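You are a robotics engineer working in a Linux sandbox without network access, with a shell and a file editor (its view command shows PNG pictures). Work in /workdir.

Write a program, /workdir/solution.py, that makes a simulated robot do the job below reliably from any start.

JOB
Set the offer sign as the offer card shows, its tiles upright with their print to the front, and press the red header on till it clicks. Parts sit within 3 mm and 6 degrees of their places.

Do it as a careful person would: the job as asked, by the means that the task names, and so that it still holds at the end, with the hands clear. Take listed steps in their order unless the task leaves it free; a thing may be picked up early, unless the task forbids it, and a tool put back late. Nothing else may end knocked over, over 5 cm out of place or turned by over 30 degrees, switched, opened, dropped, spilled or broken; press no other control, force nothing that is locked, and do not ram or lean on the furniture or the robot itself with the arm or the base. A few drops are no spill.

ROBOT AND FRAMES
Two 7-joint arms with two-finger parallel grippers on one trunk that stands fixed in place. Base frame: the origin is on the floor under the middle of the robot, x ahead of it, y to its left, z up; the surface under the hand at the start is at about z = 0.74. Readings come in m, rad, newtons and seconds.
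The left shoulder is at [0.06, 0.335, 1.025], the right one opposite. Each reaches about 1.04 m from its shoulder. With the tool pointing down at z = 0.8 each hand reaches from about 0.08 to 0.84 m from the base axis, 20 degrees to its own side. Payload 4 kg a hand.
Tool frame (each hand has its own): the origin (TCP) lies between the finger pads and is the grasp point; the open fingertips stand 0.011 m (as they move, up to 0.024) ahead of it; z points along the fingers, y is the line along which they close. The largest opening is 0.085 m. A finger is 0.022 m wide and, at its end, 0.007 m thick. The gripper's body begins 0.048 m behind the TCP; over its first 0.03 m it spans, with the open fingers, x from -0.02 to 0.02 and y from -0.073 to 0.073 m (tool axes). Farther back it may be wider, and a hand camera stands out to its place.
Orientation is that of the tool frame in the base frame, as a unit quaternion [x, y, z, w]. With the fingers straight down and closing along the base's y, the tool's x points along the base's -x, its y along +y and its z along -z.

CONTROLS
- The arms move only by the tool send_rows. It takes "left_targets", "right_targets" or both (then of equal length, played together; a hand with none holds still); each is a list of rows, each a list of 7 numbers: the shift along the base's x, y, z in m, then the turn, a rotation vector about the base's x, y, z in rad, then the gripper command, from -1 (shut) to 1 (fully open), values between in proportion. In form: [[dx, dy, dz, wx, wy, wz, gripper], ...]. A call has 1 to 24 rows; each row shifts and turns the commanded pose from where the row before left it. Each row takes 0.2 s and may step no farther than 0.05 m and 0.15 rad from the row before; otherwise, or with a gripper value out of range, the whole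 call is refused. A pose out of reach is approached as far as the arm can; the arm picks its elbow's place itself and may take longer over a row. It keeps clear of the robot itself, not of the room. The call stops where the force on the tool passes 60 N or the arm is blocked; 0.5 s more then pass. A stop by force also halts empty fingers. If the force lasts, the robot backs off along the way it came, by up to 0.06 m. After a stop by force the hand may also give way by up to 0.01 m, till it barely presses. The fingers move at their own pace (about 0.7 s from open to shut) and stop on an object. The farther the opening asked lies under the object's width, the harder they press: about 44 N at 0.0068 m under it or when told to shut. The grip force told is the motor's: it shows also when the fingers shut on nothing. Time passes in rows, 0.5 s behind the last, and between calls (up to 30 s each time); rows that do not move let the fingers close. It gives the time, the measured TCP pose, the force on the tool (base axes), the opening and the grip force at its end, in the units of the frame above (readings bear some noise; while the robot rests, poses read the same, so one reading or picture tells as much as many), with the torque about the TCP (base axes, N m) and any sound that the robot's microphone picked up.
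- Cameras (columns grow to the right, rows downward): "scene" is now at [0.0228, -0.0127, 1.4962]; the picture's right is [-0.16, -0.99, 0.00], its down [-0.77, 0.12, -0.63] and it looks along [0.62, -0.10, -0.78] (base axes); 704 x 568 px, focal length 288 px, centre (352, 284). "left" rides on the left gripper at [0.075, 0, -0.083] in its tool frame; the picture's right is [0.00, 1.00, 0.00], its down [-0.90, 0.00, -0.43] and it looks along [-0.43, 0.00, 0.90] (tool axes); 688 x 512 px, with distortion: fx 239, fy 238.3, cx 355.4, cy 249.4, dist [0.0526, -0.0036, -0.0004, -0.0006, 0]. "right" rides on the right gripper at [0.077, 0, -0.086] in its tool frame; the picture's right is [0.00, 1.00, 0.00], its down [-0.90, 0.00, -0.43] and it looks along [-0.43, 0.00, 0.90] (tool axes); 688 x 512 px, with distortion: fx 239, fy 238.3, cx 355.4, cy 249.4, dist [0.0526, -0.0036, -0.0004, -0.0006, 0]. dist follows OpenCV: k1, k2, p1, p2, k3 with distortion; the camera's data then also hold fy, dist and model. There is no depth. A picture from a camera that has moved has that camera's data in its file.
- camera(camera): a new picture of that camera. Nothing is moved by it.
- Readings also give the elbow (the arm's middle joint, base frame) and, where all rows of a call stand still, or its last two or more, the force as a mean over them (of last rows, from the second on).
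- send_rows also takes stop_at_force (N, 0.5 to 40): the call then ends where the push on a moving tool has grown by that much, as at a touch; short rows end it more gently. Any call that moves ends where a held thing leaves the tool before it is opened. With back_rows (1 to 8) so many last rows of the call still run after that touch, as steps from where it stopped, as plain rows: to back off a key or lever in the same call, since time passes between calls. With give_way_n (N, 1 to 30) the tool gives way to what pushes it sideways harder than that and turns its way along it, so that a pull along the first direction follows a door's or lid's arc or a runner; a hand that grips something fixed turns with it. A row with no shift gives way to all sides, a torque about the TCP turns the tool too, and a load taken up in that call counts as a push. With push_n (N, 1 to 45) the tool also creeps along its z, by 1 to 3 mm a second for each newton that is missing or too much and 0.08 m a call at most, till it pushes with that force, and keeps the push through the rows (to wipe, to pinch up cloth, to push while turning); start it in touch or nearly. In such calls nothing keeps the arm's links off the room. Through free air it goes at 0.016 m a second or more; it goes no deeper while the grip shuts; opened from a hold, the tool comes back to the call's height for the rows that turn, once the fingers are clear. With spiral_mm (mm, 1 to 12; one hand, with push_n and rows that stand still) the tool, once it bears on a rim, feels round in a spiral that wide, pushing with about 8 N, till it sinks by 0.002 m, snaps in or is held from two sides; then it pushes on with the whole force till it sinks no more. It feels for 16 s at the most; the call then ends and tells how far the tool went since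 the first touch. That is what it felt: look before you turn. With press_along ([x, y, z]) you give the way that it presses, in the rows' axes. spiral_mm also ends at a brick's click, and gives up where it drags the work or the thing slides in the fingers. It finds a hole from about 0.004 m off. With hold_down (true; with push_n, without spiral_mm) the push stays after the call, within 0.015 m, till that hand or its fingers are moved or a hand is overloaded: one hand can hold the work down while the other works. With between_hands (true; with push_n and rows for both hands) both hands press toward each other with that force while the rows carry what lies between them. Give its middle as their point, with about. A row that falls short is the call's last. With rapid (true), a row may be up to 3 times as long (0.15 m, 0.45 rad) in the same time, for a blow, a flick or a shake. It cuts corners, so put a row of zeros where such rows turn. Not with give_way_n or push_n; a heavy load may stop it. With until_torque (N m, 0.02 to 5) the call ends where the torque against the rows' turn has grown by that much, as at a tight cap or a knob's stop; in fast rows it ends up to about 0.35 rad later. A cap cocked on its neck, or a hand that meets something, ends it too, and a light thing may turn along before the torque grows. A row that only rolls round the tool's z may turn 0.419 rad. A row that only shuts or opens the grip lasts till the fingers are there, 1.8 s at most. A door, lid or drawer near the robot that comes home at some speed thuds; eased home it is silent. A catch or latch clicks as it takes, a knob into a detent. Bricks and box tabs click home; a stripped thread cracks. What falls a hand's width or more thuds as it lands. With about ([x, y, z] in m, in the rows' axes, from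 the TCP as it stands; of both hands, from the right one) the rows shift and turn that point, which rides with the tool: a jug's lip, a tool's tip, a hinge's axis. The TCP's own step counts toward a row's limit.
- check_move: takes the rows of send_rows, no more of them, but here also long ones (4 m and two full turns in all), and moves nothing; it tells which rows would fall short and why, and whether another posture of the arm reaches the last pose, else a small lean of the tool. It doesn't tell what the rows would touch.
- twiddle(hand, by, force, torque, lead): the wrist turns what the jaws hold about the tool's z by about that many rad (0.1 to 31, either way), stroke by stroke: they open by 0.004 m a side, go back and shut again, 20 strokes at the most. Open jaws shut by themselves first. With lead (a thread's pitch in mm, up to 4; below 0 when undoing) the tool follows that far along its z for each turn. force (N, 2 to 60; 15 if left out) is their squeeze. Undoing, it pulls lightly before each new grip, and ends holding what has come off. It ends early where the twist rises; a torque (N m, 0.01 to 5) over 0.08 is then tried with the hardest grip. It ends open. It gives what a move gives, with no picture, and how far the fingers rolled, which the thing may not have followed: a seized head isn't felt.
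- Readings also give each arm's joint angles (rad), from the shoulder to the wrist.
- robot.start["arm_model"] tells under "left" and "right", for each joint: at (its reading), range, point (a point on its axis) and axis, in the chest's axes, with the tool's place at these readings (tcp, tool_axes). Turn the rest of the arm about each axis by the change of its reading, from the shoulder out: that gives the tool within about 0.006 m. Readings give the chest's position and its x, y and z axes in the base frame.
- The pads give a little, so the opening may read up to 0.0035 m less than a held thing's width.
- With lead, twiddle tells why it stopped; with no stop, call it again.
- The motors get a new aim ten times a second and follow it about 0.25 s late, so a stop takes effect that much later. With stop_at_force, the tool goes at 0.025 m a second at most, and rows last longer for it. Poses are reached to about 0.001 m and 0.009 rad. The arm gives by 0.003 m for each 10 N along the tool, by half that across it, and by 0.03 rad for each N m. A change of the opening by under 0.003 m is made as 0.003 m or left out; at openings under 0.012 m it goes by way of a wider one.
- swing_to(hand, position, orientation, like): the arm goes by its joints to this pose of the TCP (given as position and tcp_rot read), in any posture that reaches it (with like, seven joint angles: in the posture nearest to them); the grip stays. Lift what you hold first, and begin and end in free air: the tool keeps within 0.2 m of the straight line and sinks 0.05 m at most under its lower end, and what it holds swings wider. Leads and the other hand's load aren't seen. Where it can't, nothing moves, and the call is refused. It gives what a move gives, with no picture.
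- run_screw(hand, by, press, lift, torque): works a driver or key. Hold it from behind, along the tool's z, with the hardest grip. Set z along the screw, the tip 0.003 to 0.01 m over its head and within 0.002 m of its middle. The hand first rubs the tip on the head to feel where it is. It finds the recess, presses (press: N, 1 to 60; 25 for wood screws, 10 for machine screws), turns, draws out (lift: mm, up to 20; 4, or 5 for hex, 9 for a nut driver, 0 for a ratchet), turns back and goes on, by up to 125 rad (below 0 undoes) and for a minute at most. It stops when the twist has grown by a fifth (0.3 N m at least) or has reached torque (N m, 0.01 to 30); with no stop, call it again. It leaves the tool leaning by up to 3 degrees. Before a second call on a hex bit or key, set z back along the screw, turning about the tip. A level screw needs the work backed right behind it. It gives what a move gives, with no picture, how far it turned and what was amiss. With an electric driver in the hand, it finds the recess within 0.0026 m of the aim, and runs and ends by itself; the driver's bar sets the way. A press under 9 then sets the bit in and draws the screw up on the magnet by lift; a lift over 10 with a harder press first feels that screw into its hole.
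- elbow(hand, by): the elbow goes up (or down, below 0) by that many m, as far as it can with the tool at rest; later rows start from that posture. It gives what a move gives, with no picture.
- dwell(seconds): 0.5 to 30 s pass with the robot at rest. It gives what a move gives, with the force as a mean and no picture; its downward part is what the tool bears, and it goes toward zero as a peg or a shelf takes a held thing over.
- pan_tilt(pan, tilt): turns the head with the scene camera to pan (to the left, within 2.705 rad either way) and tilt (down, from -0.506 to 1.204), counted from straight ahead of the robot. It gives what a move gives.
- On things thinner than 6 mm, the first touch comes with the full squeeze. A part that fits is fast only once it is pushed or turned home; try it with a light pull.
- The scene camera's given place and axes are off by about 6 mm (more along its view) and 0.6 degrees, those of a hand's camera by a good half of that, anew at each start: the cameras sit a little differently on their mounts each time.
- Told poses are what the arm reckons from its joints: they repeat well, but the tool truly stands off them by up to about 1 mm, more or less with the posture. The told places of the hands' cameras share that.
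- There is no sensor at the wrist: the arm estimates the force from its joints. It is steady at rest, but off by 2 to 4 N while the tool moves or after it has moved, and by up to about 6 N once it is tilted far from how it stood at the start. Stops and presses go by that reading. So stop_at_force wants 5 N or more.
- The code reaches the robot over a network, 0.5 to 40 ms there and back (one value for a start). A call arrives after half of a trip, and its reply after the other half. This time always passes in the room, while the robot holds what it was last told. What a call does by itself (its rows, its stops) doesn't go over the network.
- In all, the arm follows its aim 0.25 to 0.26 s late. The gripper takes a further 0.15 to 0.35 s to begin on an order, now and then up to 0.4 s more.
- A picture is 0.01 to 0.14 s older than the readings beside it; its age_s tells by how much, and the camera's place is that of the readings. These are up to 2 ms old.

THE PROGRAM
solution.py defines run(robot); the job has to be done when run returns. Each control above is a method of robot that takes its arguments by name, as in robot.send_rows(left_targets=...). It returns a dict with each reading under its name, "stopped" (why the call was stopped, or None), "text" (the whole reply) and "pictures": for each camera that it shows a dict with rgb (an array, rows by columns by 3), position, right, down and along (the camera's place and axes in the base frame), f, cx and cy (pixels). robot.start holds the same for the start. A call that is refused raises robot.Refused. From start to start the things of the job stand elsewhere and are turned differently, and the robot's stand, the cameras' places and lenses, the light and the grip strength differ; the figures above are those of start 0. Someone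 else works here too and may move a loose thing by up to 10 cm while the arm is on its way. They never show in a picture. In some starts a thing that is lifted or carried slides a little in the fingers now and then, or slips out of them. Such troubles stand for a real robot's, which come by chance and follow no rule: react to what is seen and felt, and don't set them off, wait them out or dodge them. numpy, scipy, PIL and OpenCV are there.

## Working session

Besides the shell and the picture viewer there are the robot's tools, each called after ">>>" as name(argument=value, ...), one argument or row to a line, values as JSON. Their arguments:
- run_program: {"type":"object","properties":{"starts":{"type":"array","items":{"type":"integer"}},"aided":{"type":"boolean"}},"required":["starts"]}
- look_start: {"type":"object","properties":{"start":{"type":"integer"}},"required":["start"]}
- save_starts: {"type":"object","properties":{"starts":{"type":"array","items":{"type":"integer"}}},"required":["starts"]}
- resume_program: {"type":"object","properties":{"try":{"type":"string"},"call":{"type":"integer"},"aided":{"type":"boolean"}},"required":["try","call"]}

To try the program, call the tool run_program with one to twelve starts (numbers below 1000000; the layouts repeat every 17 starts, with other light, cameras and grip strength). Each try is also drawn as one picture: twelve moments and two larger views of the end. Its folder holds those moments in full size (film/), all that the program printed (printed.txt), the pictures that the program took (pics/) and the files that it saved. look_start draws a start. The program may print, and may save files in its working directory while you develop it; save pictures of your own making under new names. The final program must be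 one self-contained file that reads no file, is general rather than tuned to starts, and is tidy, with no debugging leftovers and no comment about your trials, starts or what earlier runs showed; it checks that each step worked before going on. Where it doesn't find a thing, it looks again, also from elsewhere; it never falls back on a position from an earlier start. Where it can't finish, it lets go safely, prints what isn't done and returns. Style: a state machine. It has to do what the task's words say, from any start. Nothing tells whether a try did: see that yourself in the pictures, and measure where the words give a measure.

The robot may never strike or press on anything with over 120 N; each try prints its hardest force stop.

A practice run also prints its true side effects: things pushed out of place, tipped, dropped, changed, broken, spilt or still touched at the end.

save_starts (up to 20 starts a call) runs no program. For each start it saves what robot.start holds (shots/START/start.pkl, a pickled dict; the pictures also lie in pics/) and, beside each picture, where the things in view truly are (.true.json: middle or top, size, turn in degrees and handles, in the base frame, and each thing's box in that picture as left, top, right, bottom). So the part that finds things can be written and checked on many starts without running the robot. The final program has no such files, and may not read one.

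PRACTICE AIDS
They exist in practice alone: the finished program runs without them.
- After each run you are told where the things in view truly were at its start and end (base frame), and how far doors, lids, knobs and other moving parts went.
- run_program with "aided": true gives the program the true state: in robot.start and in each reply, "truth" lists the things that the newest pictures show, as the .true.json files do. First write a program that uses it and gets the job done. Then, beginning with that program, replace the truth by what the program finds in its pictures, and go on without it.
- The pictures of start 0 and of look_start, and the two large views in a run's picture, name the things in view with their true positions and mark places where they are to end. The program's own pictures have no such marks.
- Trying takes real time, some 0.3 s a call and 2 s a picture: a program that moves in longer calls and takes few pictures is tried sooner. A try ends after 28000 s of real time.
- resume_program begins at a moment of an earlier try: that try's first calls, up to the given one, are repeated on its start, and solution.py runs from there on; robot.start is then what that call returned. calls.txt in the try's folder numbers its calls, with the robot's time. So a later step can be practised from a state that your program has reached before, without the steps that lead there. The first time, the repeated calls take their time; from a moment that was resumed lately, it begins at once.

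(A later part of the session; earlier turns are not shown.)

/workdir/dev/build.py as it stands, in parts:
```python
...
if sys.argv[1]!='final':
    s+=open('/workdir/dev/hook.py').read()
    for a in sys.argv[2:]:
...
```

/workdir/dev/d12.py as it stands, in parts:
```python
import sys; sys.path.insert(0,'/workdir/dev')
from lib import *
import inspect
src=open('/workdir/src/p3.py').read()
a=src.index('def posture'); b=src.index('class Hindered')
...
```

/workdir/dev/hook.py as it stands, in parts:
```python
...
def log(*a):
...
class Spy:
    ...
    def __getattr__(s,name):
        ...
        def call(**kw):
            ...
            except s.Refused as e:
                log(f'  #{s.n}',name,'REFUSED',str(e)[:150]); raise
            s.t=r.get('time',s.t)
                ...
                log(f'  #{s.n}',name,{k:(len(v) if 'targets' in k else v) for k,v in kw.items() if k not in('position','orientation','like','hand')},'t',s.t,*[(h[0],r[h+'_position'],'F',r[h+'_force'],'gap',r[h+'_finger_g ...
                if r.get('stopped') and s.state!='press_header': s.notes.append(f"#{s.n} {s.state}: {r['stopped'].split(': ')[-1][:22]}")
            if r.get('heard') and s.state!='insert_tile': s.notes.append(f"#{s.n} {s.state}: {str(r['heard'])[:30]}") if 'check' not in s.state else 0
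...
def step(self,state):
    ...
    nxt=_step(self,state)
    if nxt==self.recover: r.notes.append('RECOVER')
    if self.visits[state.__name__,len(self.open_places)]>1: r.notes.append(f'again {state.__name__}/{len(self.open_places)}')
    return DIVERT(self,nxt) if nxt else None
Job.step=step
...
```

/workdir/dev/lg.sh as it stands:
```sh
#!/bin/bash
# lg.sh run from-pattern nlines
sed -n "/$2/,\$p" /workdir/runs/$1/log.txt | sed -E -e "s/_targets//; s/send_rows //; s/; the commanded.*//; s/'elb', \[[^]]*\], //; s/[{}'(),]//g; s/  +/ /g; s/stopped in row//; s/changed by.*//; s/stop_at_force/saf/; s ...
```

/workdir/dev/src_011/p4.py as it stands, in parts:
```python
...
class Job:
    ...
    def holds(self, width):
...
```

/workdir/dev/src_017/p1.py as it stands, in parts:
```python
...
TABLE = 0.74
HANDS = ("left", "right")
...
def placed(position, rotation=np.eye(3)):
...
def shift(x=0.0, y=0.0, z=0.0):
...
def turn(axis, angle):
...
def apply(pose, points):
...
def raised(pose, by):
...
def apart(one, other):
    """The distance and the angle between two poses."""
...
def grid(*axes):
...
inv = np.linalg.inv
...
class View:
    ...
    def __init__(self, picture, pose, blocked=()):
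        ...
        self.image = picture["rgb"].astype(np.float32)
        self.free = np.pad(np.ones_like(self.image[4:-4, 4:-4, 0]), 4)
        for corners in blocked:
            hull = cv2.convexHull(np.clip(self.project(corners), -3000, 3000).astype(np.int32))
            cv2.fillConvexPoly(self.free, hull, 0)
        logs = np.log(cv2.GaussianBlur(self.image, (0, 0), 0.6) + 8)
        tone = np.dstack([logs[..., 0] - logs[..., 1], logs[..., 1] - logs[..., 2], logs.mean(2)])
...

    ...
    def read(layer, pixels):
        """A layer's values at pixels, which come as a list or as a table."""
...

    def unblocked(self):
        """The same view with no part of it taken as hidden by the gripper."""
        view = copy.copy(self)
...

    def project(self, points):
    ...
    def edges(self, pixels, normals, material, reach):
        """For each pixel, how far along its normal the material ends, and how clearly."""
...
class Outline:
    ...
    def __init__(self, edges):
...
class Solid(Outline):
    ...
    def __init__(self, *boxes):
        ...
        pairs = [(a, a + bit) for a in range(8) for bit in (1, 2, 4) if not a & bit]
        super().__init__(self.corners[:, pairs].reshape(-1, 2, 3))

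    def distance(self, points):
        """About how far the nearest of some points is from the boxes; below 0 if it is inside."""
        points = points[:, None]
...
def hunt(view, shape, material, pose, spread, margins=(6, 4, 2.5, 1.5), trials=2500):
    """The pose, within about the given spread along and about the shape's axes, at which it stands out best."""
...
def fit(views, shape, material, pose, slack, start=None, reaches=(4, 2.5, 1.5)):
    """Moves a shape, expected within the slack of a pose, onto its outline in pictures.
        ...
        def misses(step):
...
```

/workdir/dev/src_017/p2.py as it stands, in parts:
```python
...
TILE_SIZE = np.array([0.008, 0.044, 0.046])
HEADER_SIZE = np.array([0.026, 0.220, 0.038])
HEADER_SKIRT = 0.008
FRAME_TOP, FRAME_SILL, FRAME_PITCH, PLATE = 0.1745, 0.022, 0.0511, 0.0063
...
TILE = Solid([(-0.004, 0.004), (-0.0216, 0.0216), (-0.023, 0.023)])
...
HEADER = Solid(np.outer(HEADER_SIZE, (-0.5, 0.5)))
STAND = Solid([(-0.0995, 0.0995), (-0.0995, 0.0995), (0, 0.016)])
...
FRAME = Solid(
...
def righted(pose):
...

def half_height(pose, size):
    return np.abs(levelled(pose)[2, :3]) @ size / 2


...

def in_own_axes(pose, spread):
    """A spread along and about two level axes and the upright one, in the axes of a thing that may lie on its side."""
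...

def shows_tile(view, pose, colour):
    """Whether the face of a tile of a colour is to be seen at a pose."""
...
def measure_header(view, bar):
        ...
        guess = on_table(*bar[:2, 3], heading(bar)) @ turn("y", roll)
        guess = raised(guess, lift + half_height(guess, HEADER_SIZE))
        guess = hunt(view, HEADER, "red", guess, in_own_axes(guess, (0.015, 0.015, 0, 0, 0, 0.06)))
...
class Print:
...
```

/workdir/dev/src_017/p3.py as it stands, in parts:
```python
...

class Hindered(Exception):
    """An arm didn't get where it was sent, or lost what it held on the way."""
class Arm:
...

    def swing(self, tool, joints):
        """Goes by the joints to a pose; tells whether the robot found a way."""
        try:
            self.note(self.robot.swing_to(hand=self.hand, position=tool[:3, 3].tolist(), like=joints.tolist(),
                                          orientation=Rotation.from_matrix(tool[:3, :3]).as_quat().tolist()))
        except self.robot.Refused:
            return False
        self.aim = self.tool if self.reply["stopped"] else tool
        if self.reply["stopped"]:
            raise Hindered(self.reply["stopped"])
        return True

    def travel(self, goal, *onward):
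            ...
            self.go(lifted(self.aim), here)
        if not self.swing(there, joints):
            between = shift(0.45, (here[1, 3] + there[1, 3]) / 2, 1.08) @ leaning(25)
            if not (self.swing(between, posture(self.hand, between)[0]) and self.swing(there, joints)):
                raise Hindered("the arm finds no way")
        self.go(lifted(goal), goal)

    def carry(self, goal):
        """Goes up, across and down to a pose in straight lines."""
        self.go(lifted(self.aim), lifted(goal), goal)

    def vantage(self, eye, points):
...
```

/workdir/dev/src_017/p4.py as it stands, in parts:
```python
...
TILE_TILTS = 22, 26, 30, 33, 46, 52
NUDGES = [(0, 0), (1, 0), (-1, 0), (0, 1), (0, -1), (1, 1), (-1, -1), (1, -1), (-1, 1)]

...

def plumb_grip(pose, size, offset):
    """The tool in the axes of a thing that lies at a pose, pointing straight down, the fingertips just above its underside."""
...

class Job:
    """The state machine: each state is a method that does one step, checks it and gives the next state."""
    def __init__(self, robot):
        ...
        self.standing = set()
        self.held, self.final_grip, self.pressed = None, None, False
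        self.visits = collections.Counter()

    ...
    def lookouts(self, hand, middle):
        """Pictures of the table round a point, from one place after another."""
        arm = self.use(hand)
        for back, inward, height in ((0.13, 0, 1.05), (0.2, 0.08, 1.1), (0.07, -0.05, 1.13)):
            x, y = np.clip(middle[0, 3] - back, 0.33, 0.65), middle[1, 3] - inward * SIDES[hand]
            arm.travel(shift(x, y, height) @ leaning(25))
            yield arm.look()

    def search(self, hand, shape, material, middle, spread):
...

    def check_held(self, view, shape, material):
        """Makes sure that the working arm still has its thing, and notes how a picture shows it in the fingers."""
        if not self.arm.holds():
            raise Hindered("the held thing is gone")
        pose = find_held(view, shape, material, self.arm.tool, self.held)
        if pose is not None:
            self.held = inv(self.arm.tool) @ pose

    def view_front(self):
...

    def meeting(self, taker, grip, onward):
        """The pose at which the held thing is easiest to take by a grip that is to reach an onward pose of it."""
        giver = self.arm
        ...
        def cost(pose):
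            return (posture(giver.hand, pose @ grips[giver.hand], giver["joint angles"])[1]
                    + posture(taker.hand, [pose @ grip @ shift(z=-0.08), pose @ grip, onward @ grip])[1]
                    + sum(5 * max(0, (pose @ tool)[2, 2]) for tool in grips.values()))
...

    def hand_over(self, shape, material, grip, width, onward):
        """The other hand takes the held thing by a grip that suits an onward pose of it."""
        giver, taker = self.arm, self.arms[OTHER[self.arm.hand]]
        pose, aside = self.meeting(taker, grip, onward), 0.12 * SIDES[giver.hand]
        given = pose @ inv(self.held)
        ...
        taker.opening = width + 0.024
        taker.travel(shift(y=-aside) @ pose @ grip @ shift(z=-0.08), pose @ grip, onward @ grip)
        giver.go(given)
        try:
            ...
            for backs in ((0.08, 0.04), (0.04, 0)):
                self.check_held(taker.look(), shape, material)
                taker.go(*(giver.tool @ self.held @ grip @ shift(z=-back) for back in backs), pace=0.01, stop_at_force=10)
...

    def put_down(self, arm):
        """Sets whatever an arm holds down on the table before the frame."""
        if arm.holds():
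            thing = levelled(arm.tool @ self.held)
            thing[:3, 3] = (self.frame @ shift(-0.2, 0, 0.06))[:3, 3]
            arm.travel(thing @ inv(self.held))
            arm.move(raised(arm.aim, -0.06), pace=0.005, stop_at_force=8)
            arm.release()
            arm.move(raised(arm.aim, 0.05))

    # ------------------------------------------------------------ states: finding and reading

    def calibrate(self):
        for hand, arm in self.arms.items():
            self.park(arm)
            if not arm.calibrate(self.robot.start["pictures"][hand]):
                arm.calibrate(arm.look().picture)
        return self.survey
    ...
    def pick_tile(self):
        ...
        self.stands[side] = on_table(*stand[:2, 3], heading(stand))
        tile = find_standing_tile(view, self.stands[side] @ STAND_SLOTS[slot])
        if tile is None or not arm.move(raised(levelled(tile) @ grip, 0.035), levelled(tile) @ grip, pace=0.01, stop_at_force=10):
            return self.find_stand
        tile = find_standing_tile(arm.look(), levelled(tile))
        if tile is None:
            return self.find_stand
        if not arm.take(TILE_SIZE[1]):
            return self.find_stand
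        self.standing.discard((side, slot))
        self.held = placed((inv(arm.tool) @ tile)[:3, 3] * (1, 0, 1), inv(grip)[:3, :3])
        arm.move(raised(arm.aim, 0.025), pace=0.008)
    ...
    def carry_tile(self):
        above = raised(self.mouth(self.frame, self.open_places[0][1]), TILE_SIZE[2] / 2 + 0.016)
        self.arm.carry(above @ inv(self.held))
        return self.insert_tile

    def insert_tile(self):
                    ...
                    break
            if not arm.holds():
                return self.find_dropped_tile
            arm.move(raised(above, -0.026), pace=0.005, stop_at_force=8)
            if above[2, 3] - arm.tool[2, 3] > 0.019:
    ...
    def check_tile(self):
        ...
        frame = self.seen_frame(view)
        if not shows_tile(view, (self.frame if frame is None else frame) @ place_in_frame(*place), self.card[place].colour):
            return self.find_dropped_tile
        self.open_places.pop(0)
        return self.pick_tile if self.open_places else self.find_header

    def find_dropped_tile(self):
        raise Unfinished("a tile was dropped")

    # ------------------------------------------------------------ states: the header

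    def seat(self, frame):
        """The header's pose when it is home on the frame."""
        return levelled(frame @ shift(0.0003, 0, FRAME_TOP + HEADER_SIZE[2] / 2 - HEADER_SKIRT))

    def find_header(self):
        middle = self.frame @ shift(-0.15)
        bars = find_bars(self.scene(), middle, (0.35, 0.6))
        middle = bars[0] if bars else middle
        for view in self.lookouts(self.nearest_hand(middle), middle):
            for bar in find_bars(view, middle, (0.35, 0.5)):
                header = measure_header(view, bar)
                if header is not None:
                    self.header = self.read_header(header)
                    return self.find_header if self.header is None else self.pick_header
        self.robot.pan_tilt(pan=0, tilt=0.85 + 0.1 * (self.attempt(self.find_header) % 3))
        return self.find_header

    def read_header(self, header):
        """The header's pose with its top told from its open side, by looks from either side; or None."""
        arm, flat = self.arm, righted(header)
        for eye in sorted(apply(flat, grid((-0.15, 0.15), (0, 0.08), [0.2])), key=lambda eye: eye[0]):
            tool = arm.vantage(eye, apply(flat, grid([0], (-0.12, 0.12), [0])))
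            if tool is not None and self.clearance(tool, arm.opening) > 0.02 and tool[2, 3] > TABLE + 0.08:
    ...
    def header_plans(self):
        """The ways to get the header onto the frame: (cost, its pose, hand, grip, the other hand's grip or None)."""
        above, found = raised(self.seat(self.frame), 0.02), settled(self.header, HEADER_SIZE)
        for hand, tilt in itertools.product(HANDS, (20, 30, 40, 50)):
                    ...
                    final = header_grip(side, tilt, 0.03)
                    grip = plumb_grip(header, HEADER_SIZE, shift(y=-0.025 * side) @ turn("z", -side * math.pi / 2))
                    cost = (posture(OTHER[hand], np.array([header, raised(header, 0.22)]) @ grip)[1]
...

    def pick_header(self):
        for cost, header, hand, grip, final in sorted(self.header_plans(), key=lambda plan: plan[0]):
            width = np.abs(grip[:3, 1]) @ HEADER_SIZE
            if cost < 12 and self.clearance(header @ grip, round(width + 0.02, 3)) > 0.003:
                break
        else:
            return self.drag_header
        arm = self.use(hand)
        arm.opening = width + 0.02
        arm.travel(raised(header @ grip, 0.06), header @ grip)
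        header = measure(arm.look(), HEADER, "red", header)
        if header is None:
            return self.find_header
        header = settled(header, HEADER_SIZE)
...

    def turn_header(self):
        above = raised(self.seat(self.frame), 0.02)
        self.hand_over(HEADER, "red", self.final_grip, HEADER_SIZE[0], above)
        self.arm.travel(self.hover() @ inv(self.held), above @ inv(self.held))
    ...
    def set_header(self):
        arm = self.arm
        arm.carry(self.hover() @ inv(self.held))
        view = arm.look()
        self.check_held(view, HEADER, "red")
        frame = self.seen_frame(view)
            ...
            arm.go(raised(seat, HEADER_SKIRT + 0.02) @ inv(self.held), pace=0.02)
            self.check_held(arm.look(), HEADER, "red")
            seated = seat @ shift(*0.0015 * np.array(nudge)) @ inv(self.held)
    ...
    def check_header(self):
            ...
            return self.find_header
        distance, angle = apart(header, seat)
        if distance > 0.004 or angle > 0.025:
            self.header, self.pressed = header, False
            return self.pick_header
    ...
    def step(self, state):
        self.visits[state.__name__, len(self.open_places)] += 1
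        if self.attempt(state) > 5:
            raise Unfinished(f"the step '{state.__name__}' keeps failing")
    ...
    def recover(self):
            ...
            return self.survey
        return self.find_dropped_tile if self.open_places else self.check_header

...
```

```bash
cd /workdir && cat > /tmp/e1.py <<'E'
import sys; sys.path.insert(0,'/workdir/dev')
from sub import sub
sub('/workdir/src/p1.py',
('''        super().__init__(self.corners[:, pairs].reshape(-1, 2, 3))
''','''        super().__init__(self.corners[:, pairs].reshape(-1, 2, 3))
        self.points = np.linspace(self.edges[:, 0], self.edges[:, 1], 9).reshape(-1, 3)
        self.size = np.ptp(self.points, axis=0)
'''),
('''        self.free = np.pad(np.ones_like(self.image[4:-4, 4:-4, 0]), 4)
        for corners in blocked:
            hull = cv2.convexHull(np.clip(self.project(corners), -3000, 3000).astype(np.int32))
            cv2.fillConvexPoly(self.free, hull, 0)
''','''        self.free = np.pad(np.ones_like(self.image[4:-4, 4:-4, 0]), 4)
        self.block(blocked)
'''),
('''    def unblocked(self):
''','''    def block(self, bodies):
        """Leaves out the parts of the picture that bodies, each given by its corners, take up."""
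        for corners in bodies:
            hull = cv2.convexHull(np.clip(self.project(corners), -3000, 3000).astype(np.int32))
            cv2.fillConvexPoly(self.free, hull, 0)

    def unblocked(self):
'''))
sub('/workdir/src/p3.py',
('''class Hindered(Exception):''','''def tool_axes(hand, joints):
    """The tool's rotation at joint angles."""
    angles = JOINT_SIGNS[hand] * joints + (0, 0, 0, 0, 0, 0, math.pi)
    return functools.reduce(np.matmul, map(turn, "zyzyzyz", angles))[:3, :3]


class Hindered(Exception):'''),
('''    def swing(self, tool, joints):
        """Goes by the joints to a pose; tells whether the robot found a way."""
        try:
            self.note(self.robot.swing_to(hand=self.hand, position=tool[:3, 3].tolist(), like=joints.tolist(),
                                          orientation=Rotation.from_matrix(tool[:3, :3]).as_quat().tolist()))
        except self.robot.Refused:
            return False
        self.aim = self.tool if self.reply["stopped"] else tool
        if self.reply["stopped"]:
            raise Hindered(self.reply["stopped"])
        return True
''','''    def swing(self, tool, joints, splits=3):
        """Goes by the joints to a pose, in halves where the robot finds no way at one go."""
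        try:
            self.note(self.robot.swing_to(hand=self.hand, position=tool[:3, 3].tolist(), like=joints.tolist(),
                                          orientation=Rotation.from_matrix(tool[:3, :3]).as_quat().tolist()))
        except self.robot.Refused:
            if not splits:
                raise Hindered("the arm finds no way") from None
            between = (self["joint angles"] + joints) / 2
            self.swing(placed((self.aim + tool)[:3, 3] / 2, tool_axes(self.hand, between)), between, splits - 1)
            self.swing(tool, joints, splits - 1)
            return
        self.aim = self.tool if self.reply["stopped"] else tool
        if self.reply["stopped"]:
            raise Hindered(self.reply["stopped"])
'''),
('''        if not self.swing(there, joints):
            between = shift(0.45, (here[1, 3] + there[1, 3]) / 2, 1.08) @ leaning(25)
            if not (self.swing(between, posture(self.hand, between)[0]) and self.swing(there, joints)):
                raise Hindered("the arm finds no way")
        self.go(lifted(goal), goal)

    def carry(self, goal):
        """Goes up, across and down to a pose in straight lines."""
        self.go(lifted(self.aim), lifted(goal), goal)
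''','''        self.swing(there, joints)
        self.go(lifted(goal), goal)

    def carry(self, goal, *onward):
        """Goes up, across and down to a pose, in straight lines unless the tool has to turn far."""
        if apart(self.aim, goal)[1] > 0.75:
            self.travel(goal, *onward)
        else:
            self.go(lifted(self.aim), lifted(goal), goal)
'''))
E
python3 /tmp/e1.py && cat > dev/d13.py <<'E'
import sys; sys.path.insert(0,'/workdir/dev')
from lib import *
for h in HANDS:
    T=shift(.5,0.1,1.0)@turn('z',.7)@leaning(40); j,c=posture(h,T); print(np.abs(tool_axes(h,j)-T[:3,:3]).max())
E
python3 dev/d13.py; grep -n "STATE" runs/016_start10/log.txt | tail -8; bash dev/lg.sh 016_start10 "STATE pick_tile after call 4" 30
```

```text
1.1102230246251565e-16
6.661338147750939e-16
38:STATE pick_tile after call 29 t 76.8 open 12
50:STATE carry_tile after call 37 t 95.9 open 12
52:STATE insert_tile after call 38 t 100.3 open 12
65:STATE check_tile after call 44 t 105.2 open 12
69:STATE pick_tile after call 46 t 108.2 open 11
83:STATE carry_tile after call 56 t 130.9 open 11
85:STATE recover after call 57 t 134.1 open 11
89:STATE find_dropped_tile after call 60 t 142.8 open 11
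STATE pick_tile after call 46 t 108.2 open 11
 #47 right: 3 t 110.3 r [0.4909 -0.0999 1.0498] F [1.6 -2.1 -0.3] gap 0.0566 [0.9 0.9 -1.3] 
 #48 swing_to t 116.8 r [0.4497 -0.3998 1.0801] F [1.2 -0.4 0.1] gap 0.0566 [-0.0 0.9 0.2] 
 #49 right: 2 t 117.7 r [0.4498 -0.3998 1.0801] F [1.2 -0.3 0.0] gap 0.0566 [-0.0 0.9 0.2] 
 #50 swing_to t 123.4 l [0.4827 0.1612 1.0502] F [2.0 -0.1 -2.2] gap 0.0851 [0.3 1.1 -1.2] 
 #51 left: 6 t 125.1 l [0.4832 0.1614 0.8444] F [1.1 -0.1 -2.1] gap 0.0623 [0.3 0.5 -1.3] 
 #52 look v052_pick_tile_l
 fit STAND wood 0.76 [ 0.2 -0.4 -0.5 -2.4 0.2 -1.3] at [0.5588 0.2072 0.7395]
 fit STANDING_TILE any 1.0 [ 0.6 -0. -0. 0.1 -0. -1. ] at [0.4867 0.1633 0.769 ]
 #53 left: 6 saf: 10 t 127.7 l [0.4835 0.1614 0.7946] F [0.5 -0.5 -2.2] gap 0.0623 [0.3 0.3 -1.4] 
 #54 look v054_pick_tile_l
 fit STANDING_TILE any 0.69 [-0.3 -0. -0.5 0.5 0.8 2.3] at [0.4865 0.1631 0.7685]
 #55 left: 1 t 129.6 l [0.4835 0.1613 0.7947] F [0.3 -0.3 -2.0] gap 0.0441 [0.3 0.3 -1.4] 
 #56 left: 4 t 130.9 l [0.4841 0.1611 0.8205] F [1.0 -0.2 -1.6] gap 0.0441 [0.3 0.4 -1.4] 
STATE carry_tile after call 56 t 130.9 open 11
 #57 left: 13 t 134.1 l [0.6663 -0.0341 0.9803] F [1.3 -0.3 -1.4] gap 0.0327 [0.1 1.1 -0.6]  13  the held thing left the tool
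STATE recover after call 57 t 134.1 open 11
 #58 left: 5 t 135.6 l [0.56 -0.0335 1.0496] F [0.8 1.2 -0.9] gap 0.0 [0.2 1.1 -0.8] 
 #59 swing_to t 141.8 l [0.4499 0.2806 1.0801] F [0.4 0.2 -1.4] gap 0.0 [-0.2 0.9 0.1] 
 #60 left: 2 t 142.8 l [0.4499 0.2805 1.0801] F [0.4 0.3 -1.5] gap 0.0 [-0.2 0.9 0.1] 
STATE find_dropped_tile after call 60 t 142.8 open 11
```

```bash
cd /workdir && cat > /tmp/e2.py <<'E'
import sys,re; sys.path.insert(0,'/workdir/dev')
from sub import sub
def between(f,a,b,new):
    s=open(f).read(); i=s.index(a); j=s.index(b,i); open(f,'w').write(s[:i]+new+s[j:])
P2,P4='/workdir/src/p2.py','/workdir/src/p4.py'
between(P2,'def half_height','def in_own_axes','''def half_height(pose, shape):
    return np.abs(levelled(pose)[2, :3]) @ shape.size / 2


''')
sub(P2,('half_height(guess, HEADER_SIZE)','half_height(guess, HEADER)'),
('''def shows_tile(view, pose, colour):''','''def measure_flat_tile(view, spot, colour):
    """The exact pose of a tile that lies flat about at a spot, or None. Its red line tells its bottom edge."""
    guess = raised(spot, TILE_SIZE[0] / 2) @ turn("y", math.pi / 2)
    guess = hunt(view, TILE, colour, guess, (0, 0.012, 0.012, 0.8, 0, 0), (4, 2.5, 1.5, 1))
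    line = grid([-TILE_SIZE[0] / 2], np.linspace(-0.015, 0.015, 11), (-0.022, -0.021, -0.02))

    def redness(pose):
        red, green, _ = view.read(view.image, view.project(apply(pose, line))).mean(0) + 8
        return red / green

    guess = max((guess @ turn("x", quarters * math.pi / 2) for quarters in range(4)), key=redness)
    pose, share = fit([view], TILE, "any", guess, (0.001, 0.003, 0.003, 0.05, 0.005, 0.005), reaches=(2.5, 1.5))
    return pose if share > 0.6 else None


def shows_tile(view, pose, colour):'''))

between(P4,'def plumb_grip','class Job','''def plumb_grip(pose, shape, offset):
    """The tool in the axes of a thing that lies at a pose, pointing straight down, the fingertips just above its underside."""
    grip = inv(pose) @ righted(pose) @ offset @ shift(z=0.001 - half_height(pose, shape)) @ UPRIGHT
    return grip @ shift(z=-fingertips(grip_width(shape, grip)))


def grip_width(shape, grip):
    return round(np.abs(grip[:3, 1]) @ shape.size, 3)


''')
sub(P4,('''        self.held, self.final_grip, self.pressed = None, None, False
''','''        self.dropped, self.face_up = None, True
        self.shape, self.held, self.final_grip, self.pressed = None, None, None, False
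'''),
('''        arm = self.use(hand)
        for back, inward, height in ((0.13, 0, 1.05), (0.2, 0.08, 1.1), (0.07, -0.05, 1.13)):
            x, y = np.clip(middle[0, 3] - back, 0.33, 0.65), middle[1, 3] - inward * SIDES[hand]
            arm.travel(shift(x, y, height) @ leaning(25))
            yield arm.look()
''','''        for back, inward, height in ((0.13, 0, 1.05), (0.2, 0.08, 1.1), (0.07, -0.05, 1.13)):
            x, y = np.clip(middle[0, 3] - back, 0.33, 0.65), middle[1, 3] - inward * SIDES[hand]
            self.use(hand).travel(shift(x, y, height) @ leaning(25))
            yield self.arm.look()
'''))
between(P4,'    def check_held','    def meeting','''    def check_held(self, view):
        """Makes sure that the working arm still has its thing, and notes how a picture shows it in the fingers."""
        if not self.arm.holds():
            raise Hindered("the held thing is gone")
        pose = find_held(view, self.shape, MATERIALS[self.shape], self.arm.tool, self.held)
        if pose is not None:
            self.held = inv(self.arm.tool) @ pose

    def view_front(self):
        arm = self.use(self.arm.hand)
        arm.carry(self.frame @ shift(-0.18, 0.04 * SIDES[arm.hand], CLEAR_HEIGHT - TABLE) @ leaning(33))
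        return arm.look()

    # ------------------------------------------------------------ room on the table

    def fixtures(self):
        return [(FRAME, self.frame)] + [(STAND, stand) for stand in self.stands.values()]

    def standing_tiles(self):
        return [self.stands[side] @ STAND_SLOTS[slot] for side, slot in self.standing]

    def room(self, points):
        """How far points stay from the frame, the stands, the tiles in them and a header that waits its turn."""
        things = self.fixtures() + [(TILE, tile) for tile in self.standing_tiles()]
        things += [(HEADER, self.header)] * bool(self.open_places and self.header is not None)
        return min(shape.distance(apply(inv(pose), points)) for shape, pose in things)

    def clearance(self, tool, opening):
        return self.room(apply(tool @ shift(z=-0.002), hand_points(opening)))

    def crowding(self, shape, pose):
        """The cost of a place for a thing: it is to have room round it, and be near the front of the frame."""
        return apart(pose, self.frame @ shift(-0.2))[0] - 10 * min(self.room(apply(pose, shape.points)), 0.07)

    def support(self, point):
        """The height of what is under a point: the frame's plate, a stand or the table."""
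        for shape, pose in self.fixtures():
            length, width, height = shape.boxes[0, :, 1]
            if (np.abs(apply(inv(pose), point[None])[0, :2]) < (length, width)).all():
                return TABLE + height
        return TABLE

    def settled(self, shape, pose):
        """A measured pose made level, and set down on what is under it if that is near."""
        bottom, under = pose[2, 3] - half_height(pose, shape), self.support(pose[:3, 3])
        return raised(levelled(pose), (under if abs(under - bottom) < 0.003 else max(bottom, TABLE)) - bottom)

    # ------------------------------------------------------------ handling things that lie about

    def fits(self, shape, pose, grip):
        return self.clearance(pose @ grip, grip_width(shape, grip) + 0.02) > 0.003

    def grasp(self, hand, shape, pose, grip):
        """Takes a thing by a grip, measuring its pose again on the way down; tells whether the hand has it."""
        arm, width = self.use(hand), grip_width(shape, grip)
        arm.opening = width + 0.02
        arm.travel(raised(pose @ grip, 0.06), pose @ grip)
        pose = measure(arm.look(), shape, MATERIALS[shape], pose)
        if pose is None:
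            return False
        pose = self.settled(shape, pose)
        if not arm.move(raised(pose @ grip, 0.035), pose @ grip, pace=0.01, stop_at_force=10):
            return False
        pose = measure(arm.look(), shape, MATERIALS[shape], pose)
        if pose is None or not arm.take(width):
            return False
        self.shape, self.held = shape, inv(arm.tool) @ self.settled(shape, pose)
        arm.move(raised(arm.aim, 0.02), pace=0.008)
        return True

    def drag(self, shape, pose, spots=(0,)):
        """Draws a thing with a fingertip to where there is more room; spots along its y may be touched."""
        choices = []
        for hand, spot, tilt, yaw in itertools.product(HANDS, spots, (0, 25, 45), range(-90, 91, 45)):
            top = (righted(pose) @ shift(0, spot, half_height(pose, shape)))[:3, 3]
            corner = shift(0.011 * (tilt > 0), 0, -fingertips(0))
            tool = shift(*top) @ turn("z", math.radians(yaw)) @ leaning(tilt) @ corner
            cost = posture(hand, [lifted(tool), tool])[1] + 20 * abs(spot) - 100 * min(self.clearance(tool, 0), 0.015)
            if cost < 10 and self.clearance(raised(tool, 0.005), 0) > 0.003:
                choices.append((cost, hand, tool))
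        if not choices:
            raise Unfinished("a part lies where the fingers can't get at it")
        _, hand, tool = min(choices, key=lambda choice: choice[0])
        way = min(self.free_ways(shape, pose, tool), key=lambda way: self.crowding(shape, way @ pose))
        arm = self.use(hand)
        arm.opening = 0
        arm.travel(raised(tool, 0.04), tool, way @ tool)
        if not arm.move(raised(tool, -0.012), pace=0.004, stop_at_force=6):
            arm.move(way @ arm.aim, pace=0.006, push_n=12, press_along=[0, 0, -1])
        arm.move(raised(arm.tool, 0.05))

    def free_ways(self, shape, pose, tool):
        """The level shifts on which neither a thing nor the hand on it comes nearer to anything than it may."""
        least = min(self.room(apply(pose, shape.points)), 0) - 0.002
        yield shift()
        for angle, step in itertools.product(np.arange(0, 2 * math.pi, math.pi / 8), [0.015]):
            for length in np.arange(1, 11) * step:
                way = shift(length * math.cos(angle), length * math.sin(angle))
                if self.room(apply(way @ pose, shape.points)) < least or self.clearance(raised(way @ tool, 0.005), 0) < 0.003:
                    break
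                yield way

''')
sub(P4,('''posture(taker.hand, [pose @ grip @ shift(z=-0.08), pose @ grip, onward @ grip])[1]''','''posture(taker.hand, [pose @ grip @ shift(z=-0.08), pose @ grip, *onward])[1]'''),
('''by a grip that is to reach an onward pose of it."""''','''by a grip, from which the tool goes on to onward poses."""'''),
('''    def hand_over(self, shape, material, grip, width, onward):
        """The other hand takes the held thing by a grip that suits an onward pose of it."""
        giver, taker = self.arm, self.arms[OTHER[self.arm.hand]]
''','''    def hand_over(self, grip, *onward):
        """The other hand takes the held thing by a grip."""
        giver, taker, width = self.arm, self.arms[OTHER[self.arm.hand]], grip_width(self.shape, grip)
'''),
('''pose @ grip, onward @ grip)
        giver.go(given)''','''pose @ grip, *onward)
        giver.go(given)'''),
('self.check_held(taker.look(), shape, material)','self.check_held(taker.look())'))
between(P4,'    def put_down','    # ------------------------------------------------------------ states: finding','''    def put_down(self, arm):
        """Sets what an arm holds down where the table is free, with the tool pointing down as well as it can."""
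        if not arm.holds():
            return
        grip = inv(self.held)
        roll = min((turn("y", quarters * math.pi / 2) for quarters in range(4)), key=lambda roll: (roll @ grip)[2, 2])
        roll = raised(roll, half_height(roll, self.shape))
        places = [self.frame @ shift(x, y) @ turn("z", yaw) @ roll
                  for x, y, yaw in grid((-0.18, -0.25, -0.32), (-0.16, -0.08, 0, 0.08, 0.16), np.arange(4) * math.pi / 2)]
        tool = grip_at = min(places, key=lambda pose: 20 * self.crowding(self.shape, pose)
                             + posture(arm.hand, pose @ grip, arm["joint angles"])[1]) @ grip
        arm.travel(raised(tool, 0.025), tool)
        arm.move(raised(tool, -0.005), pace=0.004, stop_at_force=7)
        arm.release()
        arm.move(raised(arm.aim, 0.05))

''')
sub(P4,('tool = grip_at = min(places, key=lambda pose: 20 * self.crowding(self.shape, pose)\n                             + posture','tool = min(places, key=lambda pose: 20 * self.crowding(self.shape, pose)\n                   + posture'),
('''NUDGES = [(0, 0), (1, 0), (-1, 0), (0, 1), (0, -1), (1, 1), (-1, -1), (1, -1), (-1, 1)]''',
'''MATERIALS = {TILE: "any", HEADER: "red"}
NUDGES = [(0, 0), (-1, 0), (1, 0), (0, 1), (0, -1), (-1, -1), (1, 1), (-1, 1), (1, -1)]'''),
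('''        tile = find_standing_tile(view, self.stands[side] @ STAND_SLOTS[slot])
        if tile is None or not''','''        tile = self.stands[side] @ STAND_SLOTS[slot]
        if not shows_tile(view, tile, self.card[place].colour):
            self.standing.discard((side, slot))
            return self.find_dropped_tile
        tile = find_standing_tile(view, tile)
        if tile is None or not'''),
('''        if tile is None:
            return self.find_stand
        if not arm.take(TILE_SIZE[1]):
            return self.find_stand
''','''        if tile is None or not arm.take(TILE_SIZE[1]):
            return self.find_stand
'''),
('''        self.held = placed((inv(arm.tool) @ tile)''','''        self.shape, self.held = TILE, placed((inv(arm.tool) @ tile)'''),
('''        self.arm.carry(above @ inv(self.held))
        return self.insert_tile
''','''        if not self.arm.holds():
            return self.pick_tile
        self.arm.carry(above @ shift(-0.06) @ inv(self.held), above @ inv(self.held))
        self.arm.go(above @ inv(self.held), pace=0.02)
        return self.insert_tile
'''),
('''            if not arm.holds():
                return self.find_dropped_tile
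''','''            if not arm.holds():
                return self.check_tile
'''),
('''self.card[place].colour):
            return self.find_dropped_tile
        self.open_places.pop(0)''','''self.card[place].colour):
            return self.pick_tile
        self.open_places.pop(0)'''))
between(P4,'    def find_dropped_tile','    # ------------------------------------------------------------ states: the header','''    # ------------------------------------------------------------ states: a tile that was dropped

    def stray_tiles(self, view, colour):
        """Where a picture shows patches of a tile's size and colour, other than in the stands and the frame."""
        view.block([apply(self.frame, FRAME.corners[1:].reshape(-1, 3))])
        view.block(apply(tile, TILE.corners[0] * (2.2, 1.25, 1.25)) for tile in self.standing_tiles())
        return [pose for pose, length, _ in patches(view, colour, TABLE + 0.012, self.frame @ shift(-0.14), (0.3, 0.48))
                if 0.028 < length < 0.08]

    def find_dropped_tile(self):
        side, wanted = self.sources[self.open_places[0]][0], self.card[self.open_places[0]]
        middle = self.frame @ shift(-0.15, 0.12 * SIDES[side])
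        for view in itertools.chain(self.lookouts(side, middle), self.lookouts(OTHER[side], self.frame)):
            self.header = next(iter(find_bars(view, middle, (0.35, 0.5))), self.header)
            for spot in sorted(self.stray_tiles(view, wanted.colour), key=lambda spot: apart(spot, middle)[0]):
                state = self.inspect(spot, wanted)
                if state:
                    return state
        return self.find_stand

    def inspect(self, spot, wanted):
        """Looks at a spot from above, and gives the state that deals with the wanted tile if that may lie there."""
        arm = self.use(self.nearest_hand(spot))
        x, y = spot[:2, 3]
        tool = arm.vantage(np.array([min(x - 0.03, 0.72), y, CLEAR_HEIGHT + 0.08]), apply(spot, grid((-0.05, 0.05), (-0.05, 0.05), [0])))
        if tool is None:
            return None
        arm.travel(tool)
        view = arm.look()
        spot = next((near for near in self.stray_tiles(view, wanted.colour) if apart(near, spot)[0] < 0.035), None)
        if spot is None:
            return None
        spot[2, 3] = self.support(spot[:3, 3])
        self.dropped = measure_flat_tile(view, spot, wanted.colour)
        if self.dropped is None:
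            self.dropped = raised(spot, TILE_SIZE[0] / 2) @ turn("y", math.pi / 2)
            return self.drag_tile
        shown = read_tile(view, self.dropped)
        self.face_up = shown.inked
        return None if shown.inked and shown.likeness(wanted) < 0.8 else self.pick_dropped_tile

    def tile_plans(self, tile):
        """The ways to take up a flat tile: (cost, hand, grip, the state that follows)."""
        above = raised(self.mouth(self.frame, self.open_places[0][1]), 0.04)
        for hand in HANDS:
            if self.face_up:
                grip = plumb_grip(tile, TILE, shift(0.014))
                cost = (posture(hand, [lifted(tile @ grip), tile @ grip])[1]
                        + posture(hand, [withdrawn(above @ grip), above @ grip])[1])
                yield cost, hand, grip, self.carry_tile
            for quarters in range(4):
                grip = plumb_grip(tile, TILE, turn("z", quarters * math.pi / 2))
                cost = posture(hand, [lifted(tile @ grip), tile @ grip])[1]
                yield cost + 5 * self.face_up, hand, grip, self.shift_tile if self.face_up else self.turn_tile

    def pick_dropped_tile(self):
        tile = self.settled(TILE, self.dropped)
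        if self.room(apply(tile, TILE.points)) > -0.0025:
            for cost, hand, grip, onward in sorted(self.tile_plans(tile), key=lambda plan: plan[0]):
                if cost < 12 and self.fits(TILE, tile, grip):
                    if self.grasp(hand, TILE, tile, grip):
                        return onward
                    return self.drag_tile if self.attempt(self.pick_dropped_tile) % 2 else self.find_dropped_tile
        return self.drag_tile

    def drag_tile(self):
        self.drag(TILE, self.dropped)
        return self.find_dropped_tile

    def shift_tile(self):
        self.put_down(self.arm)
        return self.find_dropped_tile

    def turn_tile(self):
        """The other hand takes a tile that lay on its face from the opposite side, by the other two edges."""
        grip = self.held[1, 1] ** 2 > 0.5
        grip = turn("x", math.pi / 2 * grip) @ shift(-TILE_SIZE[0] / 2) @ leaning(90) @ turn("x", math.pi)
        self.hand_over(grip @ shift(z=-fingertips(TILE_SIZE[1])))
        return self.shift_tile

''')
sub(P4,('shift(0.0003, 0, FRAME_TOP + HEADER_SIZE[2] / 2 - HEADER_SKIRT)','shift(-0.0003, 0, FRAME_TOP + HEADER_SIZE[2] / 2 - HEADER_SKIRT)'),
('settled(self.header, HEADER_SIZE)','self.settled(HEADER, self.header)'),
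('plumb_grip(header, HEADER_SIZE,','plumb_grip(header, HEADER,'),
('''self.hand_over(HEADER, "red", self.final_grip, HEADER_SIZE[0], above)''','''self.hand_over(self.final_grip, above @ self.final_grip)'''),
('''        arm.carry(self.hover() @ inv(self.held))
        view = arm.look()
        self.check_held(view, HEADER, "red")''','''        arm.carry(self.hover() @ inv(self.held), self.seat(self.frame) @ inv(self.held))
        view = arm.look()
        self.check_held(view)'''),
('self.check_held(arm.look(), HEADER, "red")','self.check_held(arm.look())'),
('''        distance, angle = apart(header, seat)
        if distance > 0.004 or angle > 0.025:
''','''        ends = grid([0], (-0.1, 0.1), [0])
        if ((apply(inv(seat) @ header, ends) - ends) ** 2 @ (1, 1, 0)).max() > 0.005 ** 2 or apply(inv(seat) @ header, ends)[:, 2].max() > 0.003:
'''),
('return self.find_dropped_tile if self.open_places else self.check_header','return self.check_tile if self.open_places else self.check_header'),
('if self.attempt(state) > 5:','if self.attempt(state) > 7:'))
between(P4,'    def pick_header','    def turn_header','''    def pick_header(self):
        for cost, header, hand, grip, self.final_grip in sorted(self.header_plans(), key=lambda plan: plan[0]):
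            if cost < 12 and self.fits(HEADER, header, grip):
                if not self.grasp(hand, HEADER, header, grip):
                    return self.find_header
                return self.set_header if self.final_grip is None else self.turn_header
        return self.drag_header

    def drag_header(self):
        self.drag(HEADER, self.header, (0, 0.05, -0.05))
        return self.find_header

''')
E
python3 /tmp/e2.py && python3 dev/build.py dev
```

```text
1524 lines
```

```bash
cd /workdir && cat > /tmp/e3.py <<'E'
import sys,re; sys.path.insert(0,'/workdir/dev')
from sub import sub
def between(f,a,b,new):
    s=open(f).read(); i=s.index(a); j=s.index(b,i); open(f,'w').write(s[:i]+new+s[j:])
P2,P4='/workdir/src/p2.py','/workdir/src/p4.py'
between(P4,'        grip = self.held[1, 1] ** 2','        return self.shift_tile\n\n    # ---','''        across = turn("x", math.pi / 2 * (abs(self.held[1, 1]) > 0.5))
        self.hand_over(across @ shift(-TILE_SIZE[0] / 2) @ leaning(-90) @ shift(z=-fingertips(TILE_SIZE[1])))
''')
between(P4,'        if ((apply(inv(seat)','            self.header, self.pressed = header','''        misses = apply(inv(seat) @ header, ends) - ends
        if np.abs(misses[:, :2]).max() > 0.005 or misses[:, 2].max() > 0.003:
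''')
between(P4,'    def find_header','    def read_header','''    def find_header(self):
        middle = self.frame @ shift(-0.15)
        middle = next(iter(find_bars(self.scene(), middle, (0.35, 0.6))), middle)
        bars = []
        for view in self.lookouts(self.nearest_hand(middle), middle):
            for bar in find_bars(view, middle, (0.35, 0.5)):
                header = measure_header(view, bar)
                self.header = None if header is None else self.read_header(header)
                if self.header is not None:
                    return self.pick_header
                bars.append(bar if header is None else header)
        if len(bars) > 1 and apart(bars[-1], bars[-2])[0] < 0.03:
            self.header = bars[-1]
            return self.drag_header
        self.robot.pan_tilt(pan=0, tilt=0.85 + 0.1 * (self.attempt(self.find_header) % 3))
        return self.find_header

''')
sub(P4,('''        if not arm.move(raised(tool, -0.012), pace=0.004, stop_at_force=6):
            arm.move(''','''        lowest = raised(tool, TABLE + 0.003 - top[2])
        if not arm.move(lowest, pace=0.004, stop_at_force=6):
            arm.move('''),
('''                choices.append((cost, hand, tool))
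        if not choices:
            raise Unfinished("a part''','''                choices.append((cost, hand, tool, top))
        if not choices:
            raise Unfinished("a part'''),
('''        _, hand, tool = min(choices, key=lambda choice: choice[0])
        way =''','''        _, hand, tool, top = min(choices, key=lambda choice: choice[0])
        way ='''),
('''        for angle, step in itertools.product(np.arange(0, 2 * math.pi, math.pi / 8), [0.015]):
            for length in np.arange(1, 11) * step:''','''        for angle in np.arange(16) * math.pi / 8:
            for length in np.arange(1, 11) * 0.015:'''))
E
python3 /tmp/e3.py && cat > dev/x4.py <<'E'
import random
_carry=Job.carry_tile
DROPS=3
def carry_tile(self):
    n=12-len(self.open_places)
    if n>=DROPS: raise SystemExit
    if self.attempt(self.carry_tile)>0: return _carry(self)
    arm=self.arm; rng=random.Random(int(self.frame[0,3]*1e7)+n)
    above=raised(self.mouth(self.frame,self.open_places[0][1]),TILE_SIZE[2]/2+0.016)@shift(-0.06)@inv(self.held)
    rows=[]
    for goal in (lifted(arm.aim),lifted(above)):
        way=np.r_[goal[:3,3]-arm.aim[:3,3],Rotation.from_matrix(goal[:3,:3]@arm.aim[:3,:3].T).as_rotvec()]
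        c=max(1,math.ceil(np.linalg.norm(way[:3])/.04),math.ceil(np.linalg.norm(way[3:])/.11)); rows+=[(way/c).tolist()+[-1]  for _ in range(c)]; arm.aim=goal
    k=rng.randrange(0,len(rows))
    for r in rows[k:]: r[6]=0.6
    arm.note(self.robot.send_rows(**{arm.hand+'_targets':rows+[[0]*6+[0.6]]*2})); arm.opening=0; arm.grip(0)
    self.robot.notes.append(f'DROP {k}/{len(rows)}')
    return self.recover
carry_tile.__name__='carry_tile'; Job.carry_tile=carry_tile
E
python3 - <<'E'
import sys; sys.path.insert(0,'/workdir/dev')
from sub import sub
sub('/workdir/dev/hook.py',("""    if nxt==self.recover: r.notes.append('RECOVER')
    if self.visits[state.__name__,len(self.open_places)]>1: r.notes.append(f'again {state.__name__}/{len(self.open_places)}')
""","""    if nxt==self.recover: r.notes.append(f'#{r.n} REC')
    if r.state in('pick_dropped_tile','drag_tile','turn_tile','shift_tile','drag_header','find_stand'): r.notes.append(r.state[:-5].replace('_dropped',''))
    elif self.visits[state.__name__,len(self.open_places)]>1 and r.state not in('pick_tile','check_tile','carry_tile','find_dropped_tile','check_header'): r.notes.append(f'again {state.__name__}/{len(self.open_places)}')
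"""),("r.get('stopped') and s.state!='press_header'","r.get('stopped') and s.state not in('press_header','drag_tile','drag_header','shift_tile')"),
("[:22]}","[:12]}"),("""                log(f'  #{s.n}',name,'REFUSED',str(e)[:150]); raise""","""                log(f'  #{s.n}',name,'REFUSED',str(e)[:150]); s.notes.append(f'#{s.n} refused'); raise"""))
E
python3 dev/build.py dev dev/x4.py
```

```text
1550 lines
```

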